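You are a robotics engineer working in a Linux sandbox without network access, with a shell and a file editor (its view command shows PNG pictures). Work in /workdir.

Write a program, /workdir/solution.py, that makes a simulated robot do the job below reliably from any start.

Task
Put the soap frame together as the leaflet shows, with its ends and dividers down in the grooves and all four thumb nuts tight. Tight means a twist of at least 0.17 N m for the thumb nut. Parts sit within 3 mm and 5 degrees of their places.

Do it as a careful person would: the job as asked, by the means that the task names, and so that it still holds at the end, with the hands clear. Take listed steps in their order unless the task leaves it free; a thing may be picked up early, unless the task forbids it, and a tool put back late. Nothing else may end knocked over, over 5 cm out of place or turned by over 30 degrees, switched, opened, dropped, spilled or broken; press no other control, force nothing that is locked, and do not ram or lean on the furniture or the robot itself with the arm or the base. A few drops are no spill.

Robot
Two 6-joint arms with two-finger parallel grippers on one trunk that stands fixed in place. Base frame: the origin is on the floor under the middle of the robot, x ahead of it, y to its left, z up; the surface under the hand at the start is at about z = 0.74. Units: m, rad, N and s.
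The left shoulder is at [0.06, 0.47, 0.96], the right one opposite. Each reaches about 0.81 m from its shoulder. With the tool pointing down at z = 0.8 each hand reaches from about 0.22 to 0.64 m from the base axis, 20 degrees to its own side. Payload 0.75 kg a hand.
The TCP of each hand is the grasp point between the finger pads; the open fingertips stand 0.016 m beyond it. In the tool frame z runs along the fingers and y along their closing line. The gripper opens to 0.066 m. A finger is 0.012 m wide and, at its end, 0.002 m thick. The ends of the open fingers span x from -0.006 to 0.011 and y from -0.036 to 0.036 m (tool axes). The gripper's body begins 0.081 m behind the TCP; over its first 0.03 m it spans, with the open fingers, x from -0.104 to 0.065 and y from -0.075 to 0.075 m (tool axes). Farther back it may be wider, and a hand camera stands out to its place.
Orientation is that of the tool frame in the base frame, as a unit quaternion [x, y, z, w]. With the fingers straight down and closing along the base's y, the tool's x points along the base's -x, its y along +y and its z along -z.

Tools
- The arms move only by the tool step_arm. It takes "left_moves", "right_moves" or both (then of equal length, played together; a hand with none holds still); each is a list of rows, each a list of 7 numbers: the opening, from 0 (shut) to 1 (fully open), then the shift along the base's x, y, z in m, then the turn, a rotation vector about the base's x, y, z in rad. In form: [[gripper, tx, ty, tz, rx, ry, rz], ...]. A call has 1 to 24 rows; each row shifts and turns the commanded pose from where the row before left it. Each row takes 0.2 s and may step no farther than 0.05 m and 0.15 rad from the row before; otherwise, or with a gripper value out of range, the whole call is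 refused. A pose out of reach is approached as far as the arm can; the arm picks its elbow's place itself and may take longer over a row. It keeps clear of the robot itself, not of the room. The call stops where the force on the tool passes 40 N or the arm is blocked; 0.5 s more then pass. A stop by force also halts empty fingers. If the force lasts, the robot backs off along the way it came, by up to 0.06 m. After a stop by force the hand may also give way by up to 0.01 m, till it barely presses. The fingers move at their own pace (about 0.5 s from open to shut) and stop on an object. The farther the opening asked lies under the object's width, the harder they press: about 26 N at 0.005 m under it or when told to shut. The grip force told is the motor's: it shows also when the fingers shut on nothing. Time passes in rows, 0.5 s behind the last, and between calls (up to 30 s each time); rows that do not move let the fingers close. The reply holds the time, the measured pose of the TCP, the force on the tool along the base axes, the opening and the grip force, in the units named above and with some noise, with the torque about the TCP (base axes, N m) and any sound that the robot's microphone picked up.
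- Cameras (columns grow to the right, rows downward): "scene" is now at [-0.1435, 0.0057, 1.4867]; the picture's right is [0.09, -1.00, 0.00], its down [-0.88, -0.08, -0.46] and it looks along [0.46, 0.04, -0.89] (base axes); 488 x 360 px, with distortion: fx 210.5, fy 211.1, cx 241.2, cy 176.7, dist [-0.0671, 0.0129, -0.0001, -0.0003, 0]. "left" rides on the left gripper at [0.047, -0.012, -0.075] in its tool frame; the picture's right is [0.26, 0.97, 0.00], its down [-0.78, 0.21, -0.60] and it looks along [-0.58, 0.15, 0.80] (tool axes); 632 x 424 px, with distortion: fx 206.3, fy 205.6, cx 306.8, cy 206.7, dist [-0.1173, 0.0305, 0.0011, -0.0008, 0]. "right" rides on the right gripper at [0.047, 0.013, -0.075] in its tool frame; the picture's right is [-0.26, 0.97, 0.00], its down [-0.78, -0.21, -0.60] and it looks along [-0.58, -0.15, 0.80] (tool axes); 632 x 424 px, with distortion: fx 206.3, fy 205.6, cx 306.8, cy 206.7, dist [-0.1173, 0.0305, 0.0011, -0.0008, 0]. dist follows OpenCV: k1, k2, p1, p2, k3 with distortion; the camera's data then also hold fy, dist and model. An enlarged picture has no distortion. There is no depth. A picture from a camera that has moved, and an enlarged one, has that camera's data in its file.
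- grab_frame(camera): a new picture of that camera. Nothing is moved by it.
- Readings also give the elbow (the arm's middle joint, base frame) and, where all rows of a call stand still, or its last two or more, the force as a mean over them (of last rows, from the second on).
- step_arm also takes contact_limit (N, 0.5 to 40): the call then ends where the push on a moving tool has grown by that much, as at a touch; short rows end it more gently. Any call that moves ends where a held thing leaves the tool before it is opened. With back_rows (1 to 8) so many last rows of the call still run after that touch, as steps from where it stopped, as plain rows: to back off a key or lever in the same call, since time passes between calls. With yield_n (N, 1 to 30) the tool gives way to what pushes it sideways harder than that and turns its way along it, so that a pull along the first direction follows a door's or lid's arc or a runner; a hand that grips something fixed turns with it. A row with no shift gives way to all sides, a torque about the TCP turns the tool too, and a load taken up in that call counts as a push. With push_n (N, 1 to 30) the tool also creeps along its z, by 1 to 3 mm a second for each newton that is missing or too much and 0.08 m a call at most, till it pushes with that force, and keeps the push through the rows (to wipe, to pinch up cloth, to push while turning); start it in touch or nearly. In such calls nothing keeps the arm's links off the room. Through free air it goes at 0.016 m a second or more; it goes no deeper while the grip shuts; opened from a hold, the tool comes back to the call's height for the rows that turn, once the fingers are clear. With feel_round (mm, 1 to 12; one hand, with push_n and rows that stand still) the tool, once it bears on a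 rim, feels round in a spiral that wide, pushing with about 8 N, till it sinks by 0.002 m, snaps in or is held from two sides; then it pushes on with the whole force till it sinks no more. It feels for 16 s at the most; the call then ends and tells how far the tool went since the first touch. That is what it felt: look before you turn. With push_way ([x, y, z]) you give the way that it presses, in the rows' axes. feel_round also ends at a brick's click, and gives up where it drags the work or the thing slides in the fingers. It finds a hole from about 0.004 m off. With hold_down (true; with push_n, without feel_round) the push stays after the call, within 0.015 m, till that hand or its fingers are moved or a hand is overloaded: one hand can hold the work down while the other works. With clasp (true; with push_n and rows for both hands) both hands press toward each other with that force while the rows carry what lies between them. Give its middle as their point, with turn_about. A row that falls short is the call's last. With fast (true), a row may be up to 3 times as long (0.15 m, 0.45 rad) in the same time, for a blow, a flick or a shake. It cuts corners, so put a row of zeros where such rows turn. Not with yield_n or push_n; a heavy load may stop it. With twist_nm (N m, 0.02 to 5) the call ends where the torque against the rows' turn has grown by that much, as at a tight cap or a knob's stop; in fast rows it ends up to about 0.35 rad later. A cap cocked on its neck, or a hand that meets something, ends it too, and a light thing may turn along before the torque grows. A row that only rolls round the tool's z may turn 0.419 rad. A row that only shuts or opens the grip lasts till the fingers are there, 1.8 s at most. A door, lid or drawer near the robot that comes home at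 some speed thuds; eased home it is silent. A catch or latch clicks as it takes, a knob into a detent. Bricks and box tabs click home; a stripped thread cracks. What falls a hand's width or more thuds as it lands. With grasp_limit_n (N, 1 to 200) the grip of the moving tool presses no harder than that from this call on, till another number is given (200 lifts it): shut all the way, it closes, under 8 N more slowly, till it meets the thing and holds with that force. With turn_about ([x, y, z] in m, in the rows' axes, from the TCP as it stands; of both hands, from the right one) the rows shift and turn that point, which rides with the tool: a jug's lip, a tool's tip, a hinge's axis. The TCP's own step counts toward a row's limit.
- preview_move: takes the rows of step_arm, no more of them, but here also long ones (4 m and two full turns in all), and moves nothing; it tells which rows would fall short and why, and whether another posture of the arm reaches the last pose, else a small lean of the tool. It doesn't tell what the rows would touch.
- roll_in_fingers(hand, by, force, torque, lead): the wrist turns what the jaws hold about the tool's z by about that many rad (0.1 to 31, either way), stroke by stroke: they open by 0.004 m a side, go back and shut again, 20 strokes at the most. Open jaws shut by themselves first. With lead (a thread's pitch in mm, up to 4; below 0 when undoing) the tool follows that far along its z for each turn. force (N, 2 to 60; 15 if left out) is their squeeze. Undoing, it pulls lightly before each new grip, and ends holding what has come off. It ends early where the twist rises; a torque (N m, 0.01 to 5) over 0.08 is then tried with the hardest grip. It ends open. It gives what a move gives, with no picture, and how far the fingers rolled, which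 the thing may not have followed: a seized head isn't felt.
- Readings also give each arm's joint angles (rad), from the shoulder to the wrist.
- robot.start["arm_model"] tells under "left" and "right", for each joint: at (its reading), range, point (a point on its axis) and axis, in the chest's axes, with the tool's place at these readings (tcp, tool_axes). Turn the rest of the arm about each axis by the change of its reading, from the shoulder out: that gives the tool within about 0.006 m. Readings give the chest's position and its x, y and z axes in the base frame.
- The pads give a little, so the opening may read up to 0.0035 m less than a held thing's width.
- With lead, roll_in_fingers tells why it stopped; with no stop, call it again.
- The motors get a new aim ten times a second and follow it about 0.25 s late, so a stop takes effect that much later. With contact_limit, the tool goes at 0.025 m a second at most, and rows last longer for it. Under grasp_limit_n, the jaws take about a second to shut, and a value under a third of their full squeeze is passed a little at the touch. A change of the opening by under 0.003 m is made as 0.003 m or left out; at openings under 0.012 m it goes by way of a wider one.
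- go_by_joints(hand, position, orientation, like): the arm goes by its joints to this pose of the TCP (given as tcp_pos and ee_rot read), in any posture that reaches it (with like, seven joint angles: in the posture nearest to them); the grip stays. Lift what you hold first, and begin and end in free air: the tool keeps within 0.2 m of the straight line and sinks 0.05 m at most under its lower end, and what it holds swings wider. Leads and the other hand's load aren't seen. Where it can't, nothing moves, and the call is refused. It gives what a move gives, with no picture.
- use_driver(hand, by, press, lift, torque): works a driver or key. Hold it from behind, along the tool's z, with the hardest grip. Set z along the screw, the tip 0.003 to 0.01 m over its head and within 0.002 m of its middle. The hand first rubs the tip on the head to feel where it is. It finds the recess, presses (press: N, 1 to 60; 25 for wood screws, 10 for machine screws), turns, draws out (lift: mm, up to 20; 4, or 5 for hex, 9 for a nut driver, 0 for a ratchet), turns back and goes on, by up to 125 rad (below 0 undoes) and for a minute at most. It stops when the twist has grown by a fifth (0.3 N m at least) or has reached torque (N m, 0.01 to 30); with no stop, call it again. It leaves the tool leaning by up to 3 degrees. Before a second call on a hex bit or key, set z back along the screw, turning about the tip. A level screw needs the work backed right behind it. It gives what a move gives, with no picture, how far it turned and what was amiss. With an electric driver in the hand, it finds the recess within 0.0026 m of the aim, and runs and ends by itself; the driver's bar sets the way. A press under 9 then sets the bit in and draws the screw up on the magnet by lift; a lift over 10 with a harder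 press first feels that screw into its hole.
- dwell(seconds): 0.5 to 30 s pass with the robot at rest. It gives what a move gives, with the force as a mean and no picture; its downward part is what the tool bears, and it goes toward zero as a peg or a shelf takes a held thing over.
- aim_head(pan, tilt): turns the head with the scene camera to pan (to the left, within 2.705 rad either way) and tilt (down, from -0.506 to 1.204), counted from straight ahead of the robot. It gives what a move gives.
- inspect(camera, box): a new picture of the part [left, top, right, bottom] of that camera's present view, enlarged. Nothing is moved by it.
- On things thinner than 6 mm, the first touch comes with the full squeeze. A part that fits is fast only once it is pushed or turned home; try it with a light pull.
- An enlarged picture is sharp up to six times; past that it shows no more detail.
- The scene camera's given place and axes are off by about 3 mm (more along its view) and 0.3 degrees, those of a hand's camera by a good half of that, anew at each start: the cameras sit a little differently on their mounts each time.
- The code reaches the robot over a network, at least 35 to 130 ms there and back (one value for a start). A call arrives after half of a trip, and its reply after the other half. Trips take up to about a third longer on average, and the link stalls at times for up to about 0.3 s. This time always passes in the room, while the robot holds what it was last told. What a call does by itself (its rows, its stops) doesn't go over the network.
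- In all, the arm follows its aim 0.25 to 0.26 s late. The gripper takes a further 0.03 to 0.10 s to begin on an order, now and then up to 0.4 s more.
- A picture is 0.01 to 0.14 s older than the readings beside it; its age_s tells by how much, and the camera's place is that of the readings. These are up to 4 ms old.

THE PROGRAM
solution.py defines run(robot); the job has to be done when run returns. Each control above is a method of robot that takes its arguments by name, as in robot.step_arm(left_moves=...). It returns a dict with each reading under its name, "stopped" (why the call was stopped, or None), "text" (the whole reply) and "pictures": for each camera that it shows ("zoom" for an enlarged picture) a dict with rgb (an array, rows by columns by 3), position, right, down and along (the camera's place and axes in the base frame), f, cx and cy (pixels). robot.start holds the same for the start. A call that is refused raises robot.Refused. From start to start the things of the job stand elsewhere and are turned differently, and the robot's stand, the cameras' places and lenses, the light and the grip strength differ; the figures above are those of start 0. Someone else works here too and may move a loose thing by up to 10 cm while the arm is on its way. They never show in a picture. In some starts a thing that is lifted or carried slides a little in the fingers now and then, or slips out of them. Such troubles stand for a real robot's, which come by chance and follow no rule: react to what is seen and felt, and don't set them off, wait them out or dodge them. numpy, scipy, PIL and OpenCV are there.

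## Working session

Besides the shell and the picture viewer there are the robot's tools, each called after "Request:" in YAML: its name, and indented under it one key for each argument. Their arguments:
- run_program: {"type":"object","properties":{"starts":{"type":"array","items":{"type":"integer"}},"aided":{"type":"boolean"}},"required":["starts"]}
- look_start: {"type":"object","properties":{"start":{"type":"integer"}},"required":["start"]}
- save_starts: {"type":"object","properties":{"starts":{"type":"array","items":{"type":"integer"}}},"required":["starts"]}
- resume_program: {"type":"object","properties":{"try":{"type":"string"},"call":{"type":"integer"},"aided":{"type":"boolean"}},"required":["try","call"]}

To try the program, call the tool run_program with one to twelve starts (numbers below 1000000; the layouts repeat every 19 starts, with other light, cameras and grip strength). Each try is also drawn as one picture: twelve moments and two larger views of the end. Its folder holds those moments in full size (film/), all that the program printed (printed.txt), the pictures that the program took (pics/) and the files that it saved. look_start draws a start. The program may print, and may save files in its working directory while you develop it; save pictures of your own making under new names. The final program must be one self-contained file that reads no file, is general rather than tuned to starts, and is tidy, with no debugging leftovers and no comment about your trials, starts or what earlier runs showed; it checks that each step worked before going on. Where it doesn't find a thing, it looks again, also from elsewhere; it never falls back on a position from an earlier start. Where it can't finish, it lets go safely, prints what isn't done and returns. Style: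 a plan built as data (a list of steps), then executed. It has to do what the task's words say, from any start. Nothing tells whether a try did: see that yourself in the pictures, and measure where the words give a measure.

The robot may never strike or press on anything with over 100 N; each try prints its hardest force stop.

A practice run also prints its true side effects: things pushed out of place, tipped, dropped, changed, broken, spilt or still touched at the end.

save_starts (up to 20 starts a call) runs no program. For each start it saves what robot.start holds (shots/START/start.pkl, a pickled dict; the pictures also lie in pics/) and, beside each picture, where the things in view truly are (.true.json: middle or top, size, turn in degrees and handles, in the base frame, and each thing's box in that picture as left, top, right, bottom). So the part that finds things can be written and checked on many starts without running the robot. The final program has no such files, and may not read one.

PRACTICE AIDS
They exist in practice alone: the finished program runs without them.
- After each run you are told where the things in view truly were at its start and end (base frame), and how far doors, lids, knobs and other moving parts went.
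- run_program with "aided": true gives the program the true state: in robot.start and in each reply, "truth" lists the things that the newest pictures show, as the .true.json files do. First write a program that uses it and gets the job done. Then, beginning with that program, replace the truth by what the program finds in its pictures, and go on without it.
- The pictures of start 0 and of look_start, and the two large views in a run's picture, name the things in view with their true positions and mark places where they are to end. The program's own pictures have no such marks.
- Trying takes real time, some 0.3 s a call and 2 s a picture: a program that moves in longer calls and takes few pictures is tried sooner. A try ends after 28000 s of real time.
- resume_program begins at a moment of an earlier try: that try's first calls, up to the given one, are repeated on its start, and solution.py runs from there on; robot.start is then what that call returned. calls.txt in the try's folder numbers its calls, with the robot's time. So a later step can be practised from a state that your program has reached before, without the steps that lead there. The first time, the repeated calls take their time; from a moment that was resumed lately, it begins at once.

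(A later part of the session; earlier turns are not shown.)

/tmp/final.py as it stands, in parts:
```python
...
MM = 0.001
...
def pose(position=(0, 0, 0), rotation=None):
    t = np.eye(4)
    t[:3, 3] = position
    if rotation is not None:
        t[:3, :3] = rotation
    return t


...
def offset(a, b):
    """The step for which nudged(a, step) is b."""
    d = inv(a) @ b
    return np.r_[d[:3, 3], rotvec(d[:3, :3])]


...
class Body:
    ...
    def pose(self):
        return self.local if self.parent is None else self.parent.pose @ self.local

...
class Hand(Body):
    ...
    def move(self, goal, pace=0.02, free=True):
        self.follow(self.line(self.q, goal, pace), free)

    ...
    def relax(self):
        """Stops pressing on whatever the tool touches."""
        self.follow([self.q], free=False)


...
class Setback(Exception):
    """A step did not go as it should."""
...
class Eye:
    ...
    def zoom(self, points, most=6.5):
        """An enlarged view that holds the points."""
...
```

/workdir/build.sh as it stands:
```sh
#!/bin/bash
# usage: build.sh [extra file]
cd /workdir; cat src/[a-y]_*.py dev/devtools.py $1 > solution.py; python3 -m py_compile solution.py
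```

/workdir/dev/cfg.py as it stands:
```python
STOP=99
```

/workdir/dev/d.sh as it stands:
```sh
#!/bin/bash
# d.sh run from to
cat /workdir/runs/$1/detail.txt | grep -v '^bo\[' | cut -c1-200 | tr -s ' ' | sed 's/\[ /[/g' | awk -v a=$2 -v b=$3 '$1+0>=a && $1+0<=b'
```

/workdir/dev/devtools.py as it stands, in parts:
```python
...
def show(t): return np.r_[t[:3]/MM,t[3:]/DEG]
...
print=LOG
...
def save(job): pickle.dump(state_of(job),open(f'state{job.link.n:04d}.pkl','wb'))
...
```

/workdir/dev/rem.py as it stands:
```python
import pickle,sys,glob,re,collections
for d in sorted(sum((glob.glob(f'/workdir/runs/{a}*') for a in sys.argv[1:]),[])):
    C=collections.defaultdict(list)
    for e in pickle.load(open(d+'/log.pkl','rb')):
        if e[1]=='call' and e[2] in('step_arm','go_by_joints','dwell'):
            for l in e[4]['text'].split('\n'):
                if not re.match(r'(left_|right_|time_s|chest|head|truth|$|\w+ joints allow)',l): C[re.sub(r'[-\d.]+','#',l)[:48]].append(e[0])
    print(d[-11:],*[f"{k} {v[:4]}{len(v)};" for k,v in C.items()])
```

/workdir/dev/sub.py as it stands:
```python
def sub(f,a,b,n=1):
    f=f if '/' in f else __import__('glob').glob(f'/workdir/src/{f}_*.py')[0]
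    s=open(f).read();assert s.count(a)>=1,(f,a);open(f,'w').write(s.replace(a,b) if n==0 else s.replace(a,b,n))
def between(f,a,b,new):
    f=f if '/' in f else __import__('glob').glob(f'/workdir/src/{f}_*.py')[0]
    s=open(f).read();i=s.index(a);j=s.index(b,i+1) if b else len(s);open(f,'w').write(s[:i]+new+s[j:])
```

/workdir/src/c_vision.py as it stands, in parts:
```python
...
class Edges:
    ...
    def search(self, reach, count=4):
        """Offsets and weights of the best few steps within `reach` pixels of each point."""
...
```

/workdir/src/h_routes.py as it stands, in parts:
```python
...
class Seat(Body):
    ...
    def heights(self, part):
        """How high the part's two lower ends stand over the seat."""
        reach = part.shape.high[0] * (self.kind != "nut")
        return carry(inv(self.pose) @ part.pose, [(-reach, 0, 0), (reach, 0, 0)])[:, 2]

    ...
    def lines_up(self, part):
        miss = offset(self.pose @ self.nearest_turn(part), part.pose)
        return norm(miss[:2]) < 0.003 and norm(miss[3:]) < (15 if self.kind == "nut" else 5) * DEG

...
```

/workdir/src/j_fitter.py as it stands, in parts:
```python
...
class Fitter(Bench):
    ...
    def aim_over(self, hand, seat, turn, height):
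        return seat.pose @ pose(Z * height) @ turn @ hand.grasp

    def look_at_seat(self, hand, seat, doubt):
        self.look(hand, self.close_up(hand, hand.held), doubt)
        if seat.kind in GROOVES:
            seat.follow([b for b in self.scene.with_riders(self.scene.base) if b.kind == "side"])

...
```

Request:
run_program:
  starts: [100,101,102,103,104,105,106,107,108,109,110,111]

```text
start 100: the program ran to its end; ended at 1379 s after 1251 calls; force stops 0; side effects: none; picture: runs/026_start100/film.png
truly, at the start (base frame, m): studded frame base middle [0.428, 0.033, 0.795], turned -90.0 degrees; grooved side middle [0.41, 0.381, 0.779], turned 140.0 degrees; grooved side middle [0.543, 0.283, 0.779], turned -90.0 degrees; end board middle [0.348, -0.152, 0.779], turned -90.0 degrees; end board middle [0.349, -0.198, 0.779], turned -90.0 degrees; divider middle [0.349, -0.244, 0.779], turned -90.0 degrees; divider middle [0.349, -0.29, 0.779], turned -90.0 degrees; divider middle [0.349, -0.336, 0.779], turned -90.0 degrees; thumb nut middle [0.564, -0.055, 0.757], turned 159.0 degrees; thumb nut middle [0.324, -0.365, 0.757], turned -95.0 degrees; thumb nut middle [0.28, -0.396, 0.751], turned -152.0 degrees; thumb nut middle [0.527, -0.367, 0.757], turned -5.0 degrees; soap frame work board middle [0.428, 0.033, 0.751], turned -90.0 degrees; soap frame leaflet middle [0.732, 0.162, 0.873], turned -95.0 degrees
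truly, at the end (base frame, m): studded frame base middle [0.385, 0.052, 0.795], turned -98.0 degrees; grooved side middle [0.341, 0.058, 0.799], turned -99.0 degrees; grooved side middle [0.429, 0.045, 0.799], turned 82.0 degrees; end board middle [0.372, -0.041, 0.799], turned -98.0 degrees; end board middle [0.4, 0.144, 0.799], turned 81.0 degrees; divider middle [0.378, 0.006, 0.799], turned 82.0 degrees; divider middle [0.393, 0.097, 0.799], turned -99.0 degrees; divider middle [0.386, 0.052, 0.799], turned 81.0 degrees; thumb nut middle [0.324, -0.057, 0.837], turned -149.0 degrees; thumb nut middle [0.445, 0.161, 0.837], turned -98.0 degrees; thumb nut middle [0.358, 0.174, 0.837], turned 34.0 degrees; thumb nut middle [0.411, -0.07, 0.837], turned -150.0 degrees
[]
real 2029 cpu 137

start 101: the program ran to its end; ended at 1385 s after 1410 calls; force stops 0; side effects: none; picture: runs/026_start101/film.png
truly, at the start (base frame, m): studded frame base middle [0.487, 0.215, 0.795], turned 92.0 degrees; grooved side middle [0.342, 0.476, 0.779], turned 108.0 degrees; grooved side middle [0.561, 0.478, 0.779], turned -151.0 degrees; end board middle [0.361, -0.022, 0.779], turned -90.0 degrees; end board middle [0.361, -0.068, 0.779], turned -90.0 degrees; divider middle [0.361, -0.114, 0.779], turned -90.0 degrees; divider middle [0.361, -0.16, 0.779], turned -90.0 degrees; divider middle [0.361, -0.206, 0.779], turned -90.0 degrees; thumb nut middle [0.28, -0.107, 0.757], turned -137.0 degrees; thumb nut middle [0.338, 0.108, 0.757], turned -10.0 degrees; thumb nut middle [0.556, 0.016, 0.757], turned -144.0 degrees; thumb nut middle [0.386, -0.292, 0.748], turned 102.0 degrees; soap frame work board middle [0.442, 0.162, 0.751], turned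 -90.0 degrees; soap frame leaflet middle [0.755, 0.091, 0.873], turned -85.0 degrees
truly, at the end (base frame, m): studded frame base middle [0.453, 0.251, 0.795], turned 80.0 degrees; grooved side middle [0.498, 0.244, 0.799], turned 80.0 degrees; grooved side middle [0.41, 0.26, 0.799], turned -100.0 degrees; end board middle [0.471, 0.344, 0.799], turned 79.0 degrees; end board middle [0.438, 0.159, 0.799], turned -101.0 degrees; divider middle [0.453, 0.252, 0.799], turned -100.0 degrees; divider middle [0.447, 0.207, 0.799], turned -100.0 degrees; divider middle [0.462, 0.297, 0.799], turned 79.0 degrees; thumb nut middle [0.476, 0.128, 0.837], turned -153.0 degrees; thumb nut middle [0.431, 0.374, 0.837], turned -132.0 degrees; thumb nut middle [0.518, 0.358, 0.837], turned 131.0 degrees; thumb nut middle [0.389, 0.144, 0.837], turned -7.0 degrees
[]
real 2162 cpu 151

start 102: the program ran to its end; ended at 1561 s after 1528 calls; force stops 0; side effects: none; picture: runs/026_start102/film.png
truly, at the start (base frame, m): studded frame base middle [0.392, 0.185, 0.795], turned -89.0 degrees; grooved side middle [0.271, 0.432, 0.779], turned -89.0 degrees; grooved side middle [0.448, 0.495, 0.779], turned 66.0 degrees; end board middle [0.317, -0.002, 0.779], turned -89.0 degrees; end board middle [0.318, -0.048, 0.779], turned -89.0 degrees; divider middle [0.319, -0.094, 0.779], turned -89.0 degrees; divider middle [0.32, -0.14, 0.779], turned -89.0 degrees; divider middle [0.321, -0.186, 0.779], turned -89.0 degrees; thumb nut middle [0.5, 0.33, 0.757], turned 147.0 degrees; thumb nut middle [0.491, 0.183, 0.757], turned -161.0 degrees; thumb nut middle [0.52, -0.01, 0.757], turned -84.0 degrees; thumb nut middle [0.513, -0.056, 0.757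], turned -115.0 degrees; soap frame work board middle [0.392, 0.185, 0.751], turned -89.0 degrees; soap frame leaflet middle [0.726, 0.102, 0.873], turned -90.0 degrees
truly, at the end (base frame, m): studded frame base middle [0.302, 0.165, 0.795], turned -81.0 degrees; grooved side middle [0.346, 0.172, 0.799], turned 99.0 degrees; grooved side middle [0.259, 0.158, 0.799], turned 99.0 degrees; end board middle [0.318, 0.073, 0.799], turned -80.0 degrees; end board middle [0.288, 0.259, 0.799], turned 99.0 degrees; divider middle [0.296, 0.211, 0.799], turned 100.0 degrees; divider middle [0.303, 0.165, 0.799], turned 100.0 degrees; thumb nut middle [0.364, 0.056, 0.837], turned 174.0 degrees; thumb nut middle [0.327, 0.287, 0.837], turned -33.0 degrees; thumb nut middle [0.277, 0.042, 0.837], turned -62.0 degrees; thumb nut middle [0.24, 0.273, 0.837], turned 69.0 degrees
[]
real 2322 cpu 190

start 103: the program ran to its end; ended at 1342 s after 1290 calls; force stops 0; side effects: none; picture: runs/026_start103/film.png
truly, at the start (base frame, m): studded frame base middle [0.361, 0.103, 0.795], turned -176.0 degrees; grooved side middle [0.245, 0.456, 0.779], turned 94.0 degrees; grooved side middle [0.359, 0.335, 0.779], turned -68.0 degrees; end board middle [0.304, -0.013, 0.779], turned -90.0 degrees; end board middle [0.304, -0.059, 0.779], turned -90.0 degrees; divider middle [0.304, -0.105, 0.779], turned -90.0 degrees; divider middle [0.305, -0.151, 0.779], turned -90.0 degrees; divider middle [0.305, -0.197, 0.779], turned -90.0 degrees; thumb nut middle [0.393, -0.059, 0.757], turned 21.0 degrees; thumb nut middle [0.492, -0.134, 0.757], turned 172.0 degrees; thumb nut middle [0.528, 0.16, 0.757], turned 39.0 degrees; thumb nut middle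 [0.487, -0.196, 0.757], turned -105.0 degrees; soap frame work board middle [0.383, 0.172, 0.751], turned -90.0 degrees; soap frame leaflet middle [0.719, 0.105, 0.873], turned -84.0 degrees
truly, at the end (base frame, m): studded frame base middle [0.351, 0.13, 0.795], turned -168.0 degrees; grooved side middle [0.343, 0.174, 0.799], turned -168.0 degrees; grooved side middle [0.36, 0.086, 0.799], turned 12.0 degrees; end board middle [0.26, 0.11, 0.799], turned -169.0 degrees; end board middle [0.444, 0.149, 0.799], turned -169.0 degrees; divider middle [0.307, 0.121, 0.799], turned -169.0 degrees; divider middle [0.352, 0.13, 0.799], turned -169.0 degrees; divider middle [0.396, 0.14, 0.799], turned 11.0 degrees; thumb nut middle [0.227, 0.149, 0.837], turned -113.0 degrees; thumb nut middle [0.474, 0.11, 0.837], turned 31.0 degrees; thumb nut middle [0.457, 0.196, 0.837], turned -150.0 degrees; thumb nut middle [0.245, 0.063, 0.837], turned -27.0 degrees
[]
real 2070 cpu 141

start 104: the program ran to its end; ended at 1297 s after 1298 calls; force stops 0; side effects: none; picture: runs/026_start104/film.png
truly, at the start (base frame, m): studded frame base middle [0.399, 0.066, 0.795], turned 171.0 degrees; grooved side middle [0.389, 0.348, 0.779], turned -13.0 degrees; grooved side middle [0.557, 0.444, 0.779], turned 11.0 degrees; end board middle [0.351, -0.074, 0.779], turned -90.0 degrees; end board middle [0.351, -0.12, 0.779], turned -90.0 degrees; divider middle [0.351, -0.166, 0.779], turned -90.0 degrees; divider middle [0.352, -0.212, 0.779], turned -90.0 degrees; divider middle [0.352, -0.258, 0.779], turned -90.0 degrees; thumb nut middle [0.434, -0.263, 0.757], turned -23.0 degrees; thumb nut middle [0.575, 0.015, 0.757], turned -152.0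 degrees; thumb nut middle [0.558, -0.155, 0.757], turned 172.0 degrees; thumb nut middle [0.542, -0.068, 0.757], turned -59.0 degrees; soap frame work board middle [0.429, 0.111, 0.751], turned -90.0 degrees
truly, at the end (base frame, m): studded frame base middle [0.376, 0.166, 0.795], turned -168.0 degrees; grooved side middle [0.368, 0.209, 0.799], turned -168.0 degrees; grooved side middle [0.386, 0.122, 0.799], turned 12.0 degrees; end board middle [0.286, 0.145, 0.799], turned 11.0 degrees; end board middle [0.47, 0.185, 0.799], turned -169.0 degrees; divider middle [0.332, 0.158, 0.799], turned -169.0 degrees; divider middle [0.377, 0.167, 0.799], turned 11.0 degrees; divider middle [0.422, 0.176, 0.799], turned 11.0 degrees; thumb nut middle [0.271, 0.099, 0.837], turned 141.0 degrees; thumb nut middle [0.482, 0.233, 0.837], turned -94.0 degrees; thumb nut middle [0.253, 0.185, 0.837], turned 108.0 degrees; thumb nut middle [0.5, 0.146, 0.837], turned 128.0 degrees
[]
real 1943 cpu 143

start 105: the program ran to its end; ended at 1268 s after 1244 calls; force stops 0; side effects: none; picture: runs/026_start105/film.png
truly, at the start (base frame, m): studded frame base middle [0.384, 0.208, 0.795], turned -90.0 degrees; grooved side middle [0.237, 0.313, 0.779], turned -96.0 degrees; grooved side middle [0.522, 0.507, 0.779], turned 17.0 degrees; end board middle [0.304, 0.023, 0.779], turned -90.0 degrees; end board middle [0.305, -0.023, 0.779], turned -90.0 degrees; divider middle [0.305, -0.069, 0.779], turned -90.0 degrees; divider middle [0.305, -0.115, 0.779], turned -90.0 degrees; divider middle [0.305, -0.161, 0.779], turned -90.0 degrees; thumb nut middle [0.554, -0.071, 0.757], turned 73.0 degrees; thumb nut middle [0.505, -0.221, 0.75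], turned -154.0 degrees; thumb nut middle [0.482, 0.128, 0.757], turned -24.0 degrees; thumb nut middle [0.512, 0.069, 0.757], turned -64.0 degrees; soap frame work board middle [0.384, 0.208, 0.751], turned -90.0 degrees; soap frame leaflet middle [0.709, 0.085, 0.873], turned -86.0 degrees
truly, at the end (base frame, m): studded frame base middle [0.374, 0.208, 0.795], turned -92.0 degrees; grooved side middle [0.419, 0.207, 0.799], turned 87.0 degrees; grooved side middle [0.33, 0.211, 0.799], turned -93.0 degrees; end board middle [0.38, 0.302, 0.799], turned -93.0 degrees; end board middle [0.372, 0.115, 0.799], turned -93.0 degrees; divider middle [0.376, 0.256, 0.799], turned 87.0 degrees; divider middle [0.373, 0.164, 0.799], turned 87.0 degrees; divider middle [0.376, 0.209, 0.799], turned 87.0 degrees; thumb nut middle [0.325, 0.093, 0.837], turned 95.0 degrees; thumb nut middle [0.413, 0.089, 0.837], turned -33.0 degrees; thumb nut middle [0.336, 0.327, 0.837], turned -138.0 degrees; thumb nut middle [0.424, 0.323, 0.837], turned 58.0 degrees
[]
real 1922 cpu 133

start 106: the program ran to its end; ended at 1441 s after 1387 calls; force stops 0; side effects: none; picture: runs/026_start106/film.png
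truly, at the start (base frame, m): studded frame base middle [0.389, 0.084, 0.795], turned 95.0 degrees; grooved side middle [0.483, 0.391, 0.779], turned 87.0 degrees; grooved side middle [0.547, 0.303, 0.779], turned -88.0 degrees; end board middle [0.365, -0.138, 0.779], turned -88.0 degrees; end board middle [0.367, -0.183, 0.779], turned -88.0 degrees; divider middle [0.368, -0.229, 0.779], turned -88.0 degrees; divider middle [0.37, -0.275, 0.779], turned -88.0 degrees; divider middle [0.371, -0.321, 0.779], turned -88.0 degrees; thumb nut middle [0.535, 0.074, 0.757], turned -130.0 degrees; thumb nut middle [0.574, -0.242, 0.757], turned -140.0 degrees; thumb nut middle [0.549, -0.318, 0.757], turned 145.0 degrees; thumb nut middle [0.301, -0.351, 0.757], turned -56.0 degrees; soap frame work board middle [0.44, 0.05, 0.751], turned -88.0 degrees; soap frame leaflet middle [0.763, 0.074, 0.873], turned -97.0 degrees
truly, at the end (base frame, m): studded frame base middle [0.374, 0.053, 0.795], turned 93.0 degrees; grooved side middle [0.418, 0.055, 0.799], turned 93.0 degrees; grooved side middle [0.33, 0.05, 0.799], turned -87.0 degrees; end board middle [0.369, 0.146, 0.799], turned -87.0 degrees; end board middle [0.379, -0.042, 0.799], turned -87.0 degrees; divider middle [0.376, 0.007, 0.799], turned 94.0 degrees; divider middle [0.373, 0.052, 0.799], turned 93.0 degrees; divider middle [0.371, 0.098, 0.799], turned 94.0 degrees; thumb nut middle [0.323, 0.167, 0.837], turned 34.0 degrees; thumb nut middle [0.411, 0.172, 0.837], turned -49.0 degrees; thumb nut middle [0.425, -0.061, 0.837], turned 128.0 degrees; thumb nut middle [0.337, -0.066, 0.837], turned 3.0 degrees
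[]
real 2232 cpu 142

start 107: the program ran to its end; ended at 1690 s after 1580 calls; force stops 0; side effects: none; picture: runs/026_start107/film.png
truly, at the start (base frame, m): studded frame base middle [0.412, 0.237, 0.795], turned 81.0 degrees; grooved side middle [0.413, 0.566, 0.779], turned -80.0 degrees; grooved side middle [0.599, 0.564, 0.779], turned 134.0 degrees; end board middle [0.373, 0.055, 0.779], turned -90.0 degrees; end board middle [0.373, 0.009, 0.779], turned -90.0 degrees; divider middle [0.373, -0.037, 0.779], turned -90.0 degrees; divider middle [0.373, -0.083, 0.779], turned -90.0 degrees; divider middle [0.373, -0.129, 0.779], turned -90.0 degrees; thumb nut middle [0.605, 0.159, 0.757], turned -88.0 degrees; thumb nut middle [0.326, -0.19, 0.75], turned 175.0 degrees; thumb nut middle [0.564, 0.109, 0.757], turned -165.0 degrees; thumb nut middle [0.596, -0.074, 0.757], turned 81.0 degrees; soap frame work board middle [0.453, 0.24, 0.751], turned -90.0 degrees; soap frame leaflet middle [0.753, 0.209, 0.873], turned -86.0 degrees
truly, at the end (base frame, m): studded frame base middle [0.407, 0.237, 0.795], turned 81.0 degrees; grooved side middle [0.363, 0.245, 0.799], turned -99.0 degrees; grooved side middle [0.451, 0.231, 0.799], turned 81.0 degrees; end board middle [0.424, 0.331, 0.799], turned -99.0 degrees; end board middle [0.393, 0.146, 0.799], turned 81.0 degrees; divider middle [0.416, 0.283, 0.799], turned 80.0 degrees; divider middle [0.409, 0.238, 0.799], turned -99.0 degrees; divider middle [0.4, 0.193, 0.799], turned -99.0 degrees; thumb nut middle [0.383, 0.36, 0.837], turned -161.0 degrees; thumb nut middle [0.47, 0.346, 0.837], turned -179.0 degrees; thumb nut middle [0.431, 0.115, 0.837], turned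 123.0 degrees; thumb nut middle [0.345, 0.129, 0.837], turned 98.0 degrees
[]
real 2590 cpu 144

start 108: the program ran to its end; ended at 1329 s after 1258 calls; force stops 0; side effects: none; picture: runs/026_start108/film.png
truly, at the start (base frame, m): studded frame base middle [0.414, 0.119, 0.795], turned 15.0 degrees; grooved side middle [0.393, 0.282, 0.779], turned 7.0 degrees; grooved side middle [0.513, 0.45, 0.779], turned 171.0 degrees; end board middle [0.348, -0.072, 0.779], turned -91.0 degrees; end board middle [0.347, -0.118, 0.779], turned -91.0 degrees; divider middle [0.347, -0.164, 0.779], turned -91.0 degrees; divider middle [0.346, -0.21, 0.779], turned -91.0 degrees; divider middle [0.346, -0.256, 0.779], turned -91.0 degrees; thumb nut middle [0.403, -0.305, 0.757], turned 110.0 degrees; thumb nut middle [0.528, -0.027, 0.757], turned 59.0 degrees; thumb nut middle [0.343, -0.302, 0.757], turned 131.0 degrees; soap frame work board middle [0.43, 0.112, 0.751], turned -91.0 degrees
truly, at the end (base frame, m): studded frame base middle [0.39, 0.177, 0.795], turned 15.0 degrees; grooved side middle [0.379, 0.22, 0.799], turned -165.0 degrees; grooved side middle [0.401, 0.135, 0.799], turned 15.0 degrees; end board middle [0.3, 0.154, 0.799], turned 14.0 degrees; end board middle [0.482, 0.201, 0.799], turned -166.0 degrees; divider middle [0.434, 0.19, 0.799], turned 14.0 degrees; divider middle [0.345, 0.166, 0.799], turned 14.0 degrees; divider middle [0.39, 0.178, 0.799], turned 14.0 degrees; thumb nut middle [0.288, 0.105, 0.837], turned -52.0 degrees; thumb nut middle [0.514, 0.164, 0.837], turned -55.0 degrees; thumb nut middle [0.492, 0.249, 0.837], turned 83.0 degrees; thumb nut middle [0.266, 0.19, 0.837], turned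 9.0 degrees
[]
real 2016 cpu 136

start 109: the program ran to its end; ended at 1467 s after 1389 calls; force stops 0; side effects: none; picture: runs/026_start109/film.png
truly, at the start (base frame, m): studded frame base middle [0.394, 0.005, 0.795], turned -175.0 degrees; grooved side middle [0.438, 0.326, 0.779], turned -121.0 degrees; grooved side middle [0.286, 0.227, 0.779], turned -94.0 degrees; end board middle [0.348, -0.124, 0.779], turned -90.0 degrees; end board middle [0.348, -0.17, 0.779], turned -90.0 degrees; divider middle [0.348, -0.216, 0.779], turned -90.0 degrees; divider middle [0.348, -0.262, 0.779], turned -90.0 degrees; divider middle [0.347, -0.308, 0.779], turned -90.0 degrees; thumb nut middle [0.386, -0.386, 0.748], turned 13.0 degrees; thumb nut middle [0.539, -0.191, 0.757], turned -133.0 degrees; thumb nut middle [0.437, -0.136, 0.757], turned -93.0 degrees; thumb nut middle [0.519, -0.352, 0.757], turned 175.0 degrees; soap frame work board middle [0.43, 0.061, 0.751], turned -90.0 degrees; soap frame leaflet middle [0.766, 0.062, 0.873], turned -94.0 degrees
truly, at the end (base frame, m): studded frame base middle [0.392, 0.128, 0.795], turned -147.0 degrees; grooved side middle [0.368, 0.166, 0.799], turned -147.0 degrees; grooved side middle [0.416, 0.091, 0.799], turned 33.0 degrees; end board middle [0.314, 0.078, 0.799], turned -148.0 degrees; end board middle [0.471, 0.178, 0.799], turned -147.0 degrees; divider middle [0.393, 0.129, 0.799], turned 32.0 degrees; divider middle [0.431, 0.153, 0.799], turned 32.0 degrees; divider middle [0.354, 0.103, 0.799], turned 32.0 degrees; thumb nut middle [0.27, 0.102, 0.837], turned -156.0 degrees; thumb nut middle [0.514, 0.154, 0.837], turned -28.0 degrees; thumb nut middle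 [0.467, 0.228, 0.837], turned -102.0 degrees; thumb nut middle [0.317, 0.028, 0.837], turned -86.0 degrees
[]
real 2098 cpu 174

start 110: the program ran to its end; ended at 1445 s after 1409 calls; force stops 0; side effects: none; picture: runs/026_start110/film.png
truly, at the start (base frame, m): studded frame base middle [0.525, 0.108, 0.795], turned 88.0 degrees; grooved side middle [0.4, 0.397, 0.779], turned 103.0 degrees; grooved side middle [0.586, 0.412, 0.779], turned 10.0 degrees; end board middle [0.348, -0.097, 0.779], turned -90.0 degrees; end board middle [0.348, -0.143, 0.779], turned -90.0 degrees; divider middle [0.347, -0.189, 0.779], turned -90.0 degrees; divider middle [0.347, -0.235, 0.779], turned -90.0 degrees; divider middle [0.347, -0.281, 0.779], turned -90.0 degrees; thumb nut middle [0.324, 0.138, 0.757], turned -67.0 degrees; thumb nut middle [0.397, -0.043, 0.757], turned 13.0 degrees; thumb nut middle [0.529, -0.12, 0.757], turned -60.0 degrees; thumb nut middle [0.267, -0.28, 0.757], turned 109.0 degrees; soap frame work board middle [0.429, 0.087, 0.751], turned -90.0 degrees; soap frame leaflet middle [0.753, 0.014, 0.873], turned -91.0 degrees
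truly, at the end (base frame, m): studded frame base middle [0.441, 0.167, 0.795], turned 56.0 degrees; grooved side middle [0.478, 0.142, 0.799], turned 56.0 degrees; grooved side middle [0.404, 0.191, 0.799], turned -124.0 degrees; end board middle [0.492, 0.246, 0.799], turned -124.0 degrees; end board middle [0.39, 0.088, 0.799], turned 56.0 degrees; divider middle [0.441, 0.166, 0.799], turned 56.0 degrees; divider middle [0.467, 0.203, 0.799], turned 56.0 degrees; divider middle [0.416, 0.129, 0.799], turned 56.0 degrees; thumb nut middle [0.412, 0.045, 0.837], turned 169.0 degrees; thumb nut middle [0.469, 0.288, 0.837], turned -123.0 degrees; thumb nut middle [0.339, 0.094, 0.837], turned -19.0 degrees; thumb nut middle [0.542, 0.24, 0.837], turned 36.0 degrees
[]
real 2168 cpu 143

start 111: the program ran to its end; ended at 1450 s after 1333 calls; force stops 0; side effects: none; picture: runs/026_start111/film.png
truly, at the start (base frame, m): studded frame base middle [0.493, 0.173, 0.795], turned -114.0 degrees; grooved side middle [0.328, 0.433, 0.779], turned -89.0 degrees; grooved side middle [0.455, 0.499, 0.779], turned 78.0 degrees; end board middle [0.367, -0.002, 0.779], turned -89.0 degrees; end board middle [0.367, -0.048, 0.779], turned -89.0 degrees; divider middle [0.367, -0.094, 0.779], turned -89.0 degrees; divider middle [0.368, -0.14, 0.779], turned -89.0 degrees; divider middle [0.368, -0.186, 0.779], turned -89.0 degrees; thumb nut middle [0.529, -0.049, 0.757], turned 6.0 degrees; thumb nut middle [0.469, -0.13, 0.757], turned 96.0 degrees; thumb nut middle [0.298, -0.061, 0.757], turned 4.0 degrees; thumb nut middle [0.548, -0.149, 0.757], turned 136.0 degrees; soap frame work board middle [0.445, 0.184, 0.751], turned -89.0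 degrees
truly, at the end (base frame, m): studded frame base middle [0.451, 0.206, 0.795], turned -118.0 degrees; grooved side middle [0.49, 0.184, 0.799], turned 62.0 degrees; grooved side middle [0.411, 0.227, 0.799], turned -118.0 degrees; end board middle [0.495, 0.288, 0.799], turned 61.0 degrees; end board middle [0.407, 0.123, 0.799], turned 61.0 degrees; divider middle [0.45, 0.207, 0.799], turned -119.0 degrees; divider middle [0.429, 0.166, 0.799], turned -119.0 degrees; divider middle [0.471, 0.247, 0.799], turned 60.0 degrees; thumb nut middle [0.357, 0.123, 0.837], turned -31.0 degrees; thumb nut middle [0.434, 0.082, 0.837], turned 14.0 degrees; thumb nut middle [0.467, 0.329, 0.837], turned 81.0 degrees
[]
real 2178 cpu 140
```

```bash
cd /workdir; export OMP_NUM_THREADS=1; grep -E "^[0-9]+ (place|screw_down|find_kit|bring_within|stand_clear|survey).*:" runs/026_start*/detail.txt | sed 's/runs.026_start//;s/.detail.txt//' | cut -c1-120; dev/d.sh 026_start102 0 330 | grep -E " t[0-9]+ |place|left at|slid" | cut -c1-100; python3 - <<'E'
from PIL import Image
import glob
o=Image.new('RGB',(1240,460))
for i,s in enumerate((102,111)):
    P=sorted(glob.glob(f'/workdir/runs/026_start{s}/pics/*zoom.png'),key=lambda p:int(p.split('/')[-1].split('_')[0]))
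    o.paste(Image.open(P[-5 if s==102 else -2]).resize((620,457),Image.LANCZOS),(620*i,0))
o.save('/tmp/m.png')
E
```

```text
101:227 place first divider: the divider has slipped in the right fingers
101:401 place third divider: the divider is not seen in the left fingers
101:437 place third divider: the divider is not seen in the left fingers
102:24 place first side: an arm was stopped: stopped in row 6 (left hand): the held thing left the tool; the commanded p
102:325 place first divider: the divider has slipped in the left fingers
102:809 place second nut: an arm was stopped: stopped in row 4 (left hand): the held thing left the tool; the commanded 
103:212 place second end: the end has slipped in the left fingers
103:1003 place fourth nut: the nut is not seen where it was thought to be
104:73 place first side: the side sticks on its way down
105:803 place third nut: the left fingers do not get round the nut
106:408 place first nut: an arm was stopped: stopped in row 4 (left hand): the held thing left the tool; the commanded p
109:196 place first end: an arm was stopped: stopped in row 4 (right hand): the held thing left the tool; the commanded 
== 1 place first side call 12 real 166 cpu 31
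12 t41 pick left 1 (0,0)
22 t54 insert left 0 (-0,-0)
24 place first side: an arm was stopped: stopped in row 6 (left hand): the held thing left the tool;
52 t0 pick left 2 (0,0)
64 t112 insert left 0 (0,0)
114 left at [-0.4 -0.5 0.5 -0.2 -0. -0. ]
== 2 place second side call 114 real 282 cpu 51
133 t0 pick left 12 (-1,-160)
150 t185 hand_over left 11 (23,36)
171 t204 insert right 6 (22,36)
219 left at [0.6 -0.9 -0.2 0. 0.1 -0. ]
== 4 place first end call 219 real 394 cpu 63
224 t0 pick left 1 (0,0)
233 t267 insert left 1 (-0,0)
262 left at [-0.8 1.2 0.2 -0. -0.2 0.4]
== 5 place second end call 262 real 446 cpu 69
262 t0 pick left 2 (-10,12)
275 t304 insert left 1 (-11,12)
306 left at [-0.8 1. 0.3 -0. -0.6 -0.1]
== 6 place first divider call 306 real 494 cpu 73
306 t0 pick left 8 (0,-36)
319 t347 insert left 4 (0,-37)
325 place first divider: the divider has slipped in the left fingers
== 7 place second divider call 358 real 572 cpu 85
== 8 place third divider call 429 real 669 cpu 95
== 9 place first nut call 490 real 753 cpu 102
== 11 place second nut call 794 real 1220 cpu 119
== 13 place third nut call 1039 real 1579 cpu 148
== 15 place fourth nut call 1261 real 1921 cpu 164
```

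View /tmp/m.png

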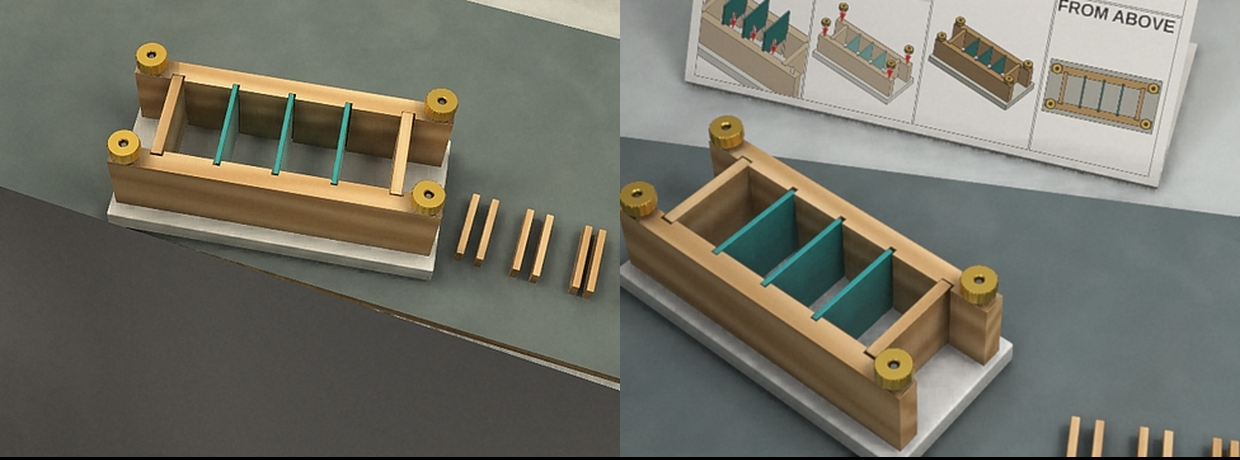

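```bash
cd /workdir && export OMP_NUM_THREADS=1; dev/d.sh 026_start101 365 500 | grep -v "down \[" | cut -c1-110 | grep -v "look.*sh 0.9[0-9]$"; echo; dev/d.sh 026_start104 45 100 | grep -v "look" | cut -c1-100; echo; dev/d.sh 026_start105 785 826 | cut -c1-100; python3 - <<'E'
import re,glob
for f in sorted(glob.glob('/workdir/runs/026_start*/detail.txt')):
    o=[]
    for l in open(f):
        if l.startswith('==') and 'screw_down' in l: o.append([])
        if 'nut z' in l: o[-1].append(0)
        m=re.search(r'twist (-?[\d.]+)',l)
        if m: o[-1][-1]=max(o[-1][-1],round(float(m.group(1))*100))
    print(f.split('/')[-2][9:],' | '.join(' '.join(str(v) for v in n if v) for n in o))
E
python3 dev/rem.py 026 | grep -E "reach|heard" | cut -c1-200
```

```text
365 closed in [0.4 -0.6 -0.3 0.1 0.2 -0.1]
370 t387 insert left 4 (1,-30)
389 settled in 8 [1.3 -0.6 64.1 -0.1 -0.5 -0.1] sunk [-0.9 0.7 54.3 0.3 0.5 0. ]
392 seen [-0.4 0.3 54.9 0.5 -0.2 -1.1]
401 place third divider: the divider is not seen in the left fingers
407 t0 insert left 2 (-1,-25)
424 settled in 8 [1.2 -0.2 64.5 -0.1 -0.3 0.1] sunk [-0.2 0.7 56.1 0.5 0.5 0. ]
427 seen [-0.3 0.4 56.7 0.7 0.3 -0.4]
437 place third divider: the divider is not seen in the left fingers
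446 survey lost [] leaflet [754.7 89.4] -85
450 t0 insert left 2 (-1,-25)
461 settled in 2 [0.6 -0.6 64. -0.6 -0.1 -0.1] sunk [-0.7 -0.1 56.6 -0.2 0.5 -0.2]
464 seen [-0.9 -0.3 57.5 -0.1 0.4 -0.6]
476 look l derr [-0.2 0.4 -0. 0.2 0. 0. ] sh 0.92 divider:0.76
476 left at [2. -0.3 0.2 -0.1 -0.3 0.6]
476 t0 pick left 1 (0,0)
482 look l derr [4. -3.4 -0.8 0.3 -0.2 0.5] sh 0.93 nut:0.93
486 look l derr [-0.1 0.7 -0.7 0.1 -0.1 0.1] sh 0.90 nut:0.91
487 closed in [-0.8 0.6 -3.2 0.2 0.3 -0.1]
493 t497 insert left 1 (1,-0)

55 settled in 8 [1.1 -1. 61.3 -0.8 -0.4 -0. ] sunk [0.5 0.4 49.3 -0.1 0.3 0.1]
58 seen [0.2 0.4 49.8 -0.2 0.5 -0.1]
59 down [2.3 -2.6 35.9 -0.3 -0.2 0.5]
64 down [3.4 -3.4 20.9 -0.4 -0.4 0.2]
69 down [3.1 -3. 9.5 -0.7 -0.5 0.5]
73 place first side: the side sticks on its way down
79 t0 insert left 1 (-0,-1)
93 settled in 5 [0.7 -0.8 76.2 -0.1 -0.4 0.2] sunk [-1. 0.7 69.4 0.4 0.1 -0.2]
96 seen [-0.6 0.8 69.7 0.1 -0.2 -0.1]

785 q6 1.96 twist 0.39 
792 look l derr [0.9 0.1 0.7 0.3 -0.1 -0.2] sh 0.92
792 t0 pick left 3 (-0,-10)
798 look l derr [-0.2 -0.5 -1.6 -0.5 -0.9 0. ] sh 0.91 nut:0.92
802 look l derr [1. 0.4 0.9 0.1 -0.4 -0.1] sh 0.91 nut:0.90
803 closed in [6.6 -3.8 9.7 -1.2 -1.4 -0. ]
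803 place third nut: the left fingers do not get round the nut
812 survey lost [] leaflet [709.2 81.8] -86
812 t0 pick left 4 (-0,-10)
816 look l derr [-0.8 -0.6 -0.6 0. 0.3 0.4] sh 0.90 nut:0.92
820 look l derr [0.1 0.3 -0.1 0.4 0.1 0.1] sh 0.91 nut:0.93
823 closed in [-2.3 2.7 -3.8 0.3 0.5 0.3]
100 41 | 40 | 42 | 38
101 12 42 | 40 | 34 40 | 12 42
102 31 38 | 40 | 38 | 16 43
103 44 | 40 | 43 | 37 28
104 40 | 39 | 40 | 38
105 38 | 39 | 41 | 39
106 35 34 | 27 32 | 34 33 | 33 30
107 15 32 27 | 29 29 28 | 29 37 | 29 34
108 41 | 42 | 38 | 39
109 39 | 38 | 43 | 40
110 39 | 31 45 | 38 | 34 34
111 38 | 35 31 | 34 30 | 37 31
```

```bash
cd /workdir && dev/d.sh 026_start101 393 470 | grep "down \[" | cut -c1-60 | tr '\n' ';'; python3 - <<'E'
from PIL import Image
im=Image.open('/workdir/runs/026_start101/bad401.jpg');print(im.size);im.resize((im.width*2//3,im.height*2//3),Image.LANCZOS).save('/tmp/m.png')
E
```

```text
393 down [-0.1 0.2 38.5 0.1 0.1 0.3];394 down [-0.4 -0.1 22.6 0.2 0. 0.1];395 down [-0.2 -0.3 6.7 0.2 0.1 0.1];396 down [2.1 -0.9 1.7 0. -0.5 0.2];397 down [2.2 -0.9 1.7 0. -0.5 0.1];428 down [1. -0.1 41.6 0.3 0.2 -0.1];429 down [1. 0.1 26.7 0.3 0.1 -0.1];430 down [1.4 -0.2 10.4 0.3 0.1 -0. ];431 down [1. -0.5 3.7 0.3 0.1 -0.1];432 down [1.8 -0.8 1.2 0.1 -0.2 0.2];433 down [1.8 -1.2 0.9 0. -0.1 0.1];465 down [-0. 0.2 41.7 -0.1 -0.1 0.3];466 down [0.1 -0.2 25.2 -0.2 -0.1 0. ];467 down [-0.4 -0.6 9.4 -0.2 -0.2 0. ];468 down [0.8 -0.5 3.3 -0.1 -0.3 0.3];469 down [1.4 -1.5 0.8 -0.4 -0.4 0.1];(1896, 1272)
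```

View /tmp/m.png

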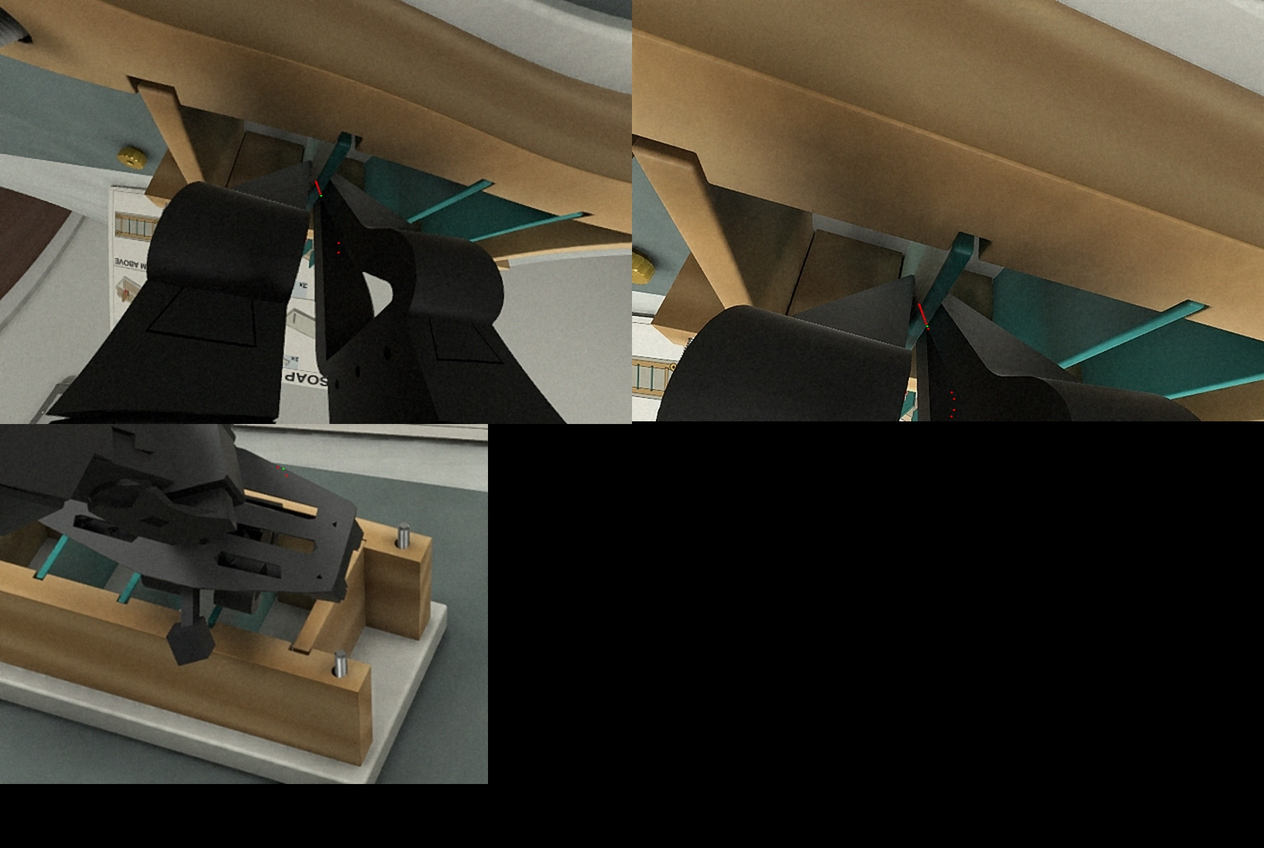

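```bash
cd /workdir && python3 - <<'E'
exec(open('/workdir/dev/sub.py').read())
between('j','        part, stalls = hand.held, 0','    def carry_out','''        part = hand.held
        for _ in range(9):
            height = seat.heights(part).mean()
            aim = max(height - 0.016, 0.003) if height > 0.007 else -0.0015
            outward = pose(-Y * 0.7 * MM * (part.kind == "side" and height < 0.03))
            hand.move(self.aim_over(hand, seat, outward @ turn, aim), pace=0.006, free=False)
            print(self.link.n, "  down", show(offset(seat.pose @ turn, part.pose)))  # DEV
            reached = seat.heights(part).mean()
            if reached < (0.003 if aim < 0 else 0.0012):
                return
            if reached > max(height - 0.008, 0.7 * height) or not seat.lines_up(part):
                hand.relax()
                self.look_at_seat(hand, seat, 0.6)
        raise Setback(f"the {part.kind} sticks on its way down")

''')
E
./build.sh dev/cfg.py; cp -r src /tmp/src_027; rm -rf runs/01[0-9]_*/pics runs/01[0-9]_*/*.jpg; du -sh runs
```

```text
6.8G	runs
```

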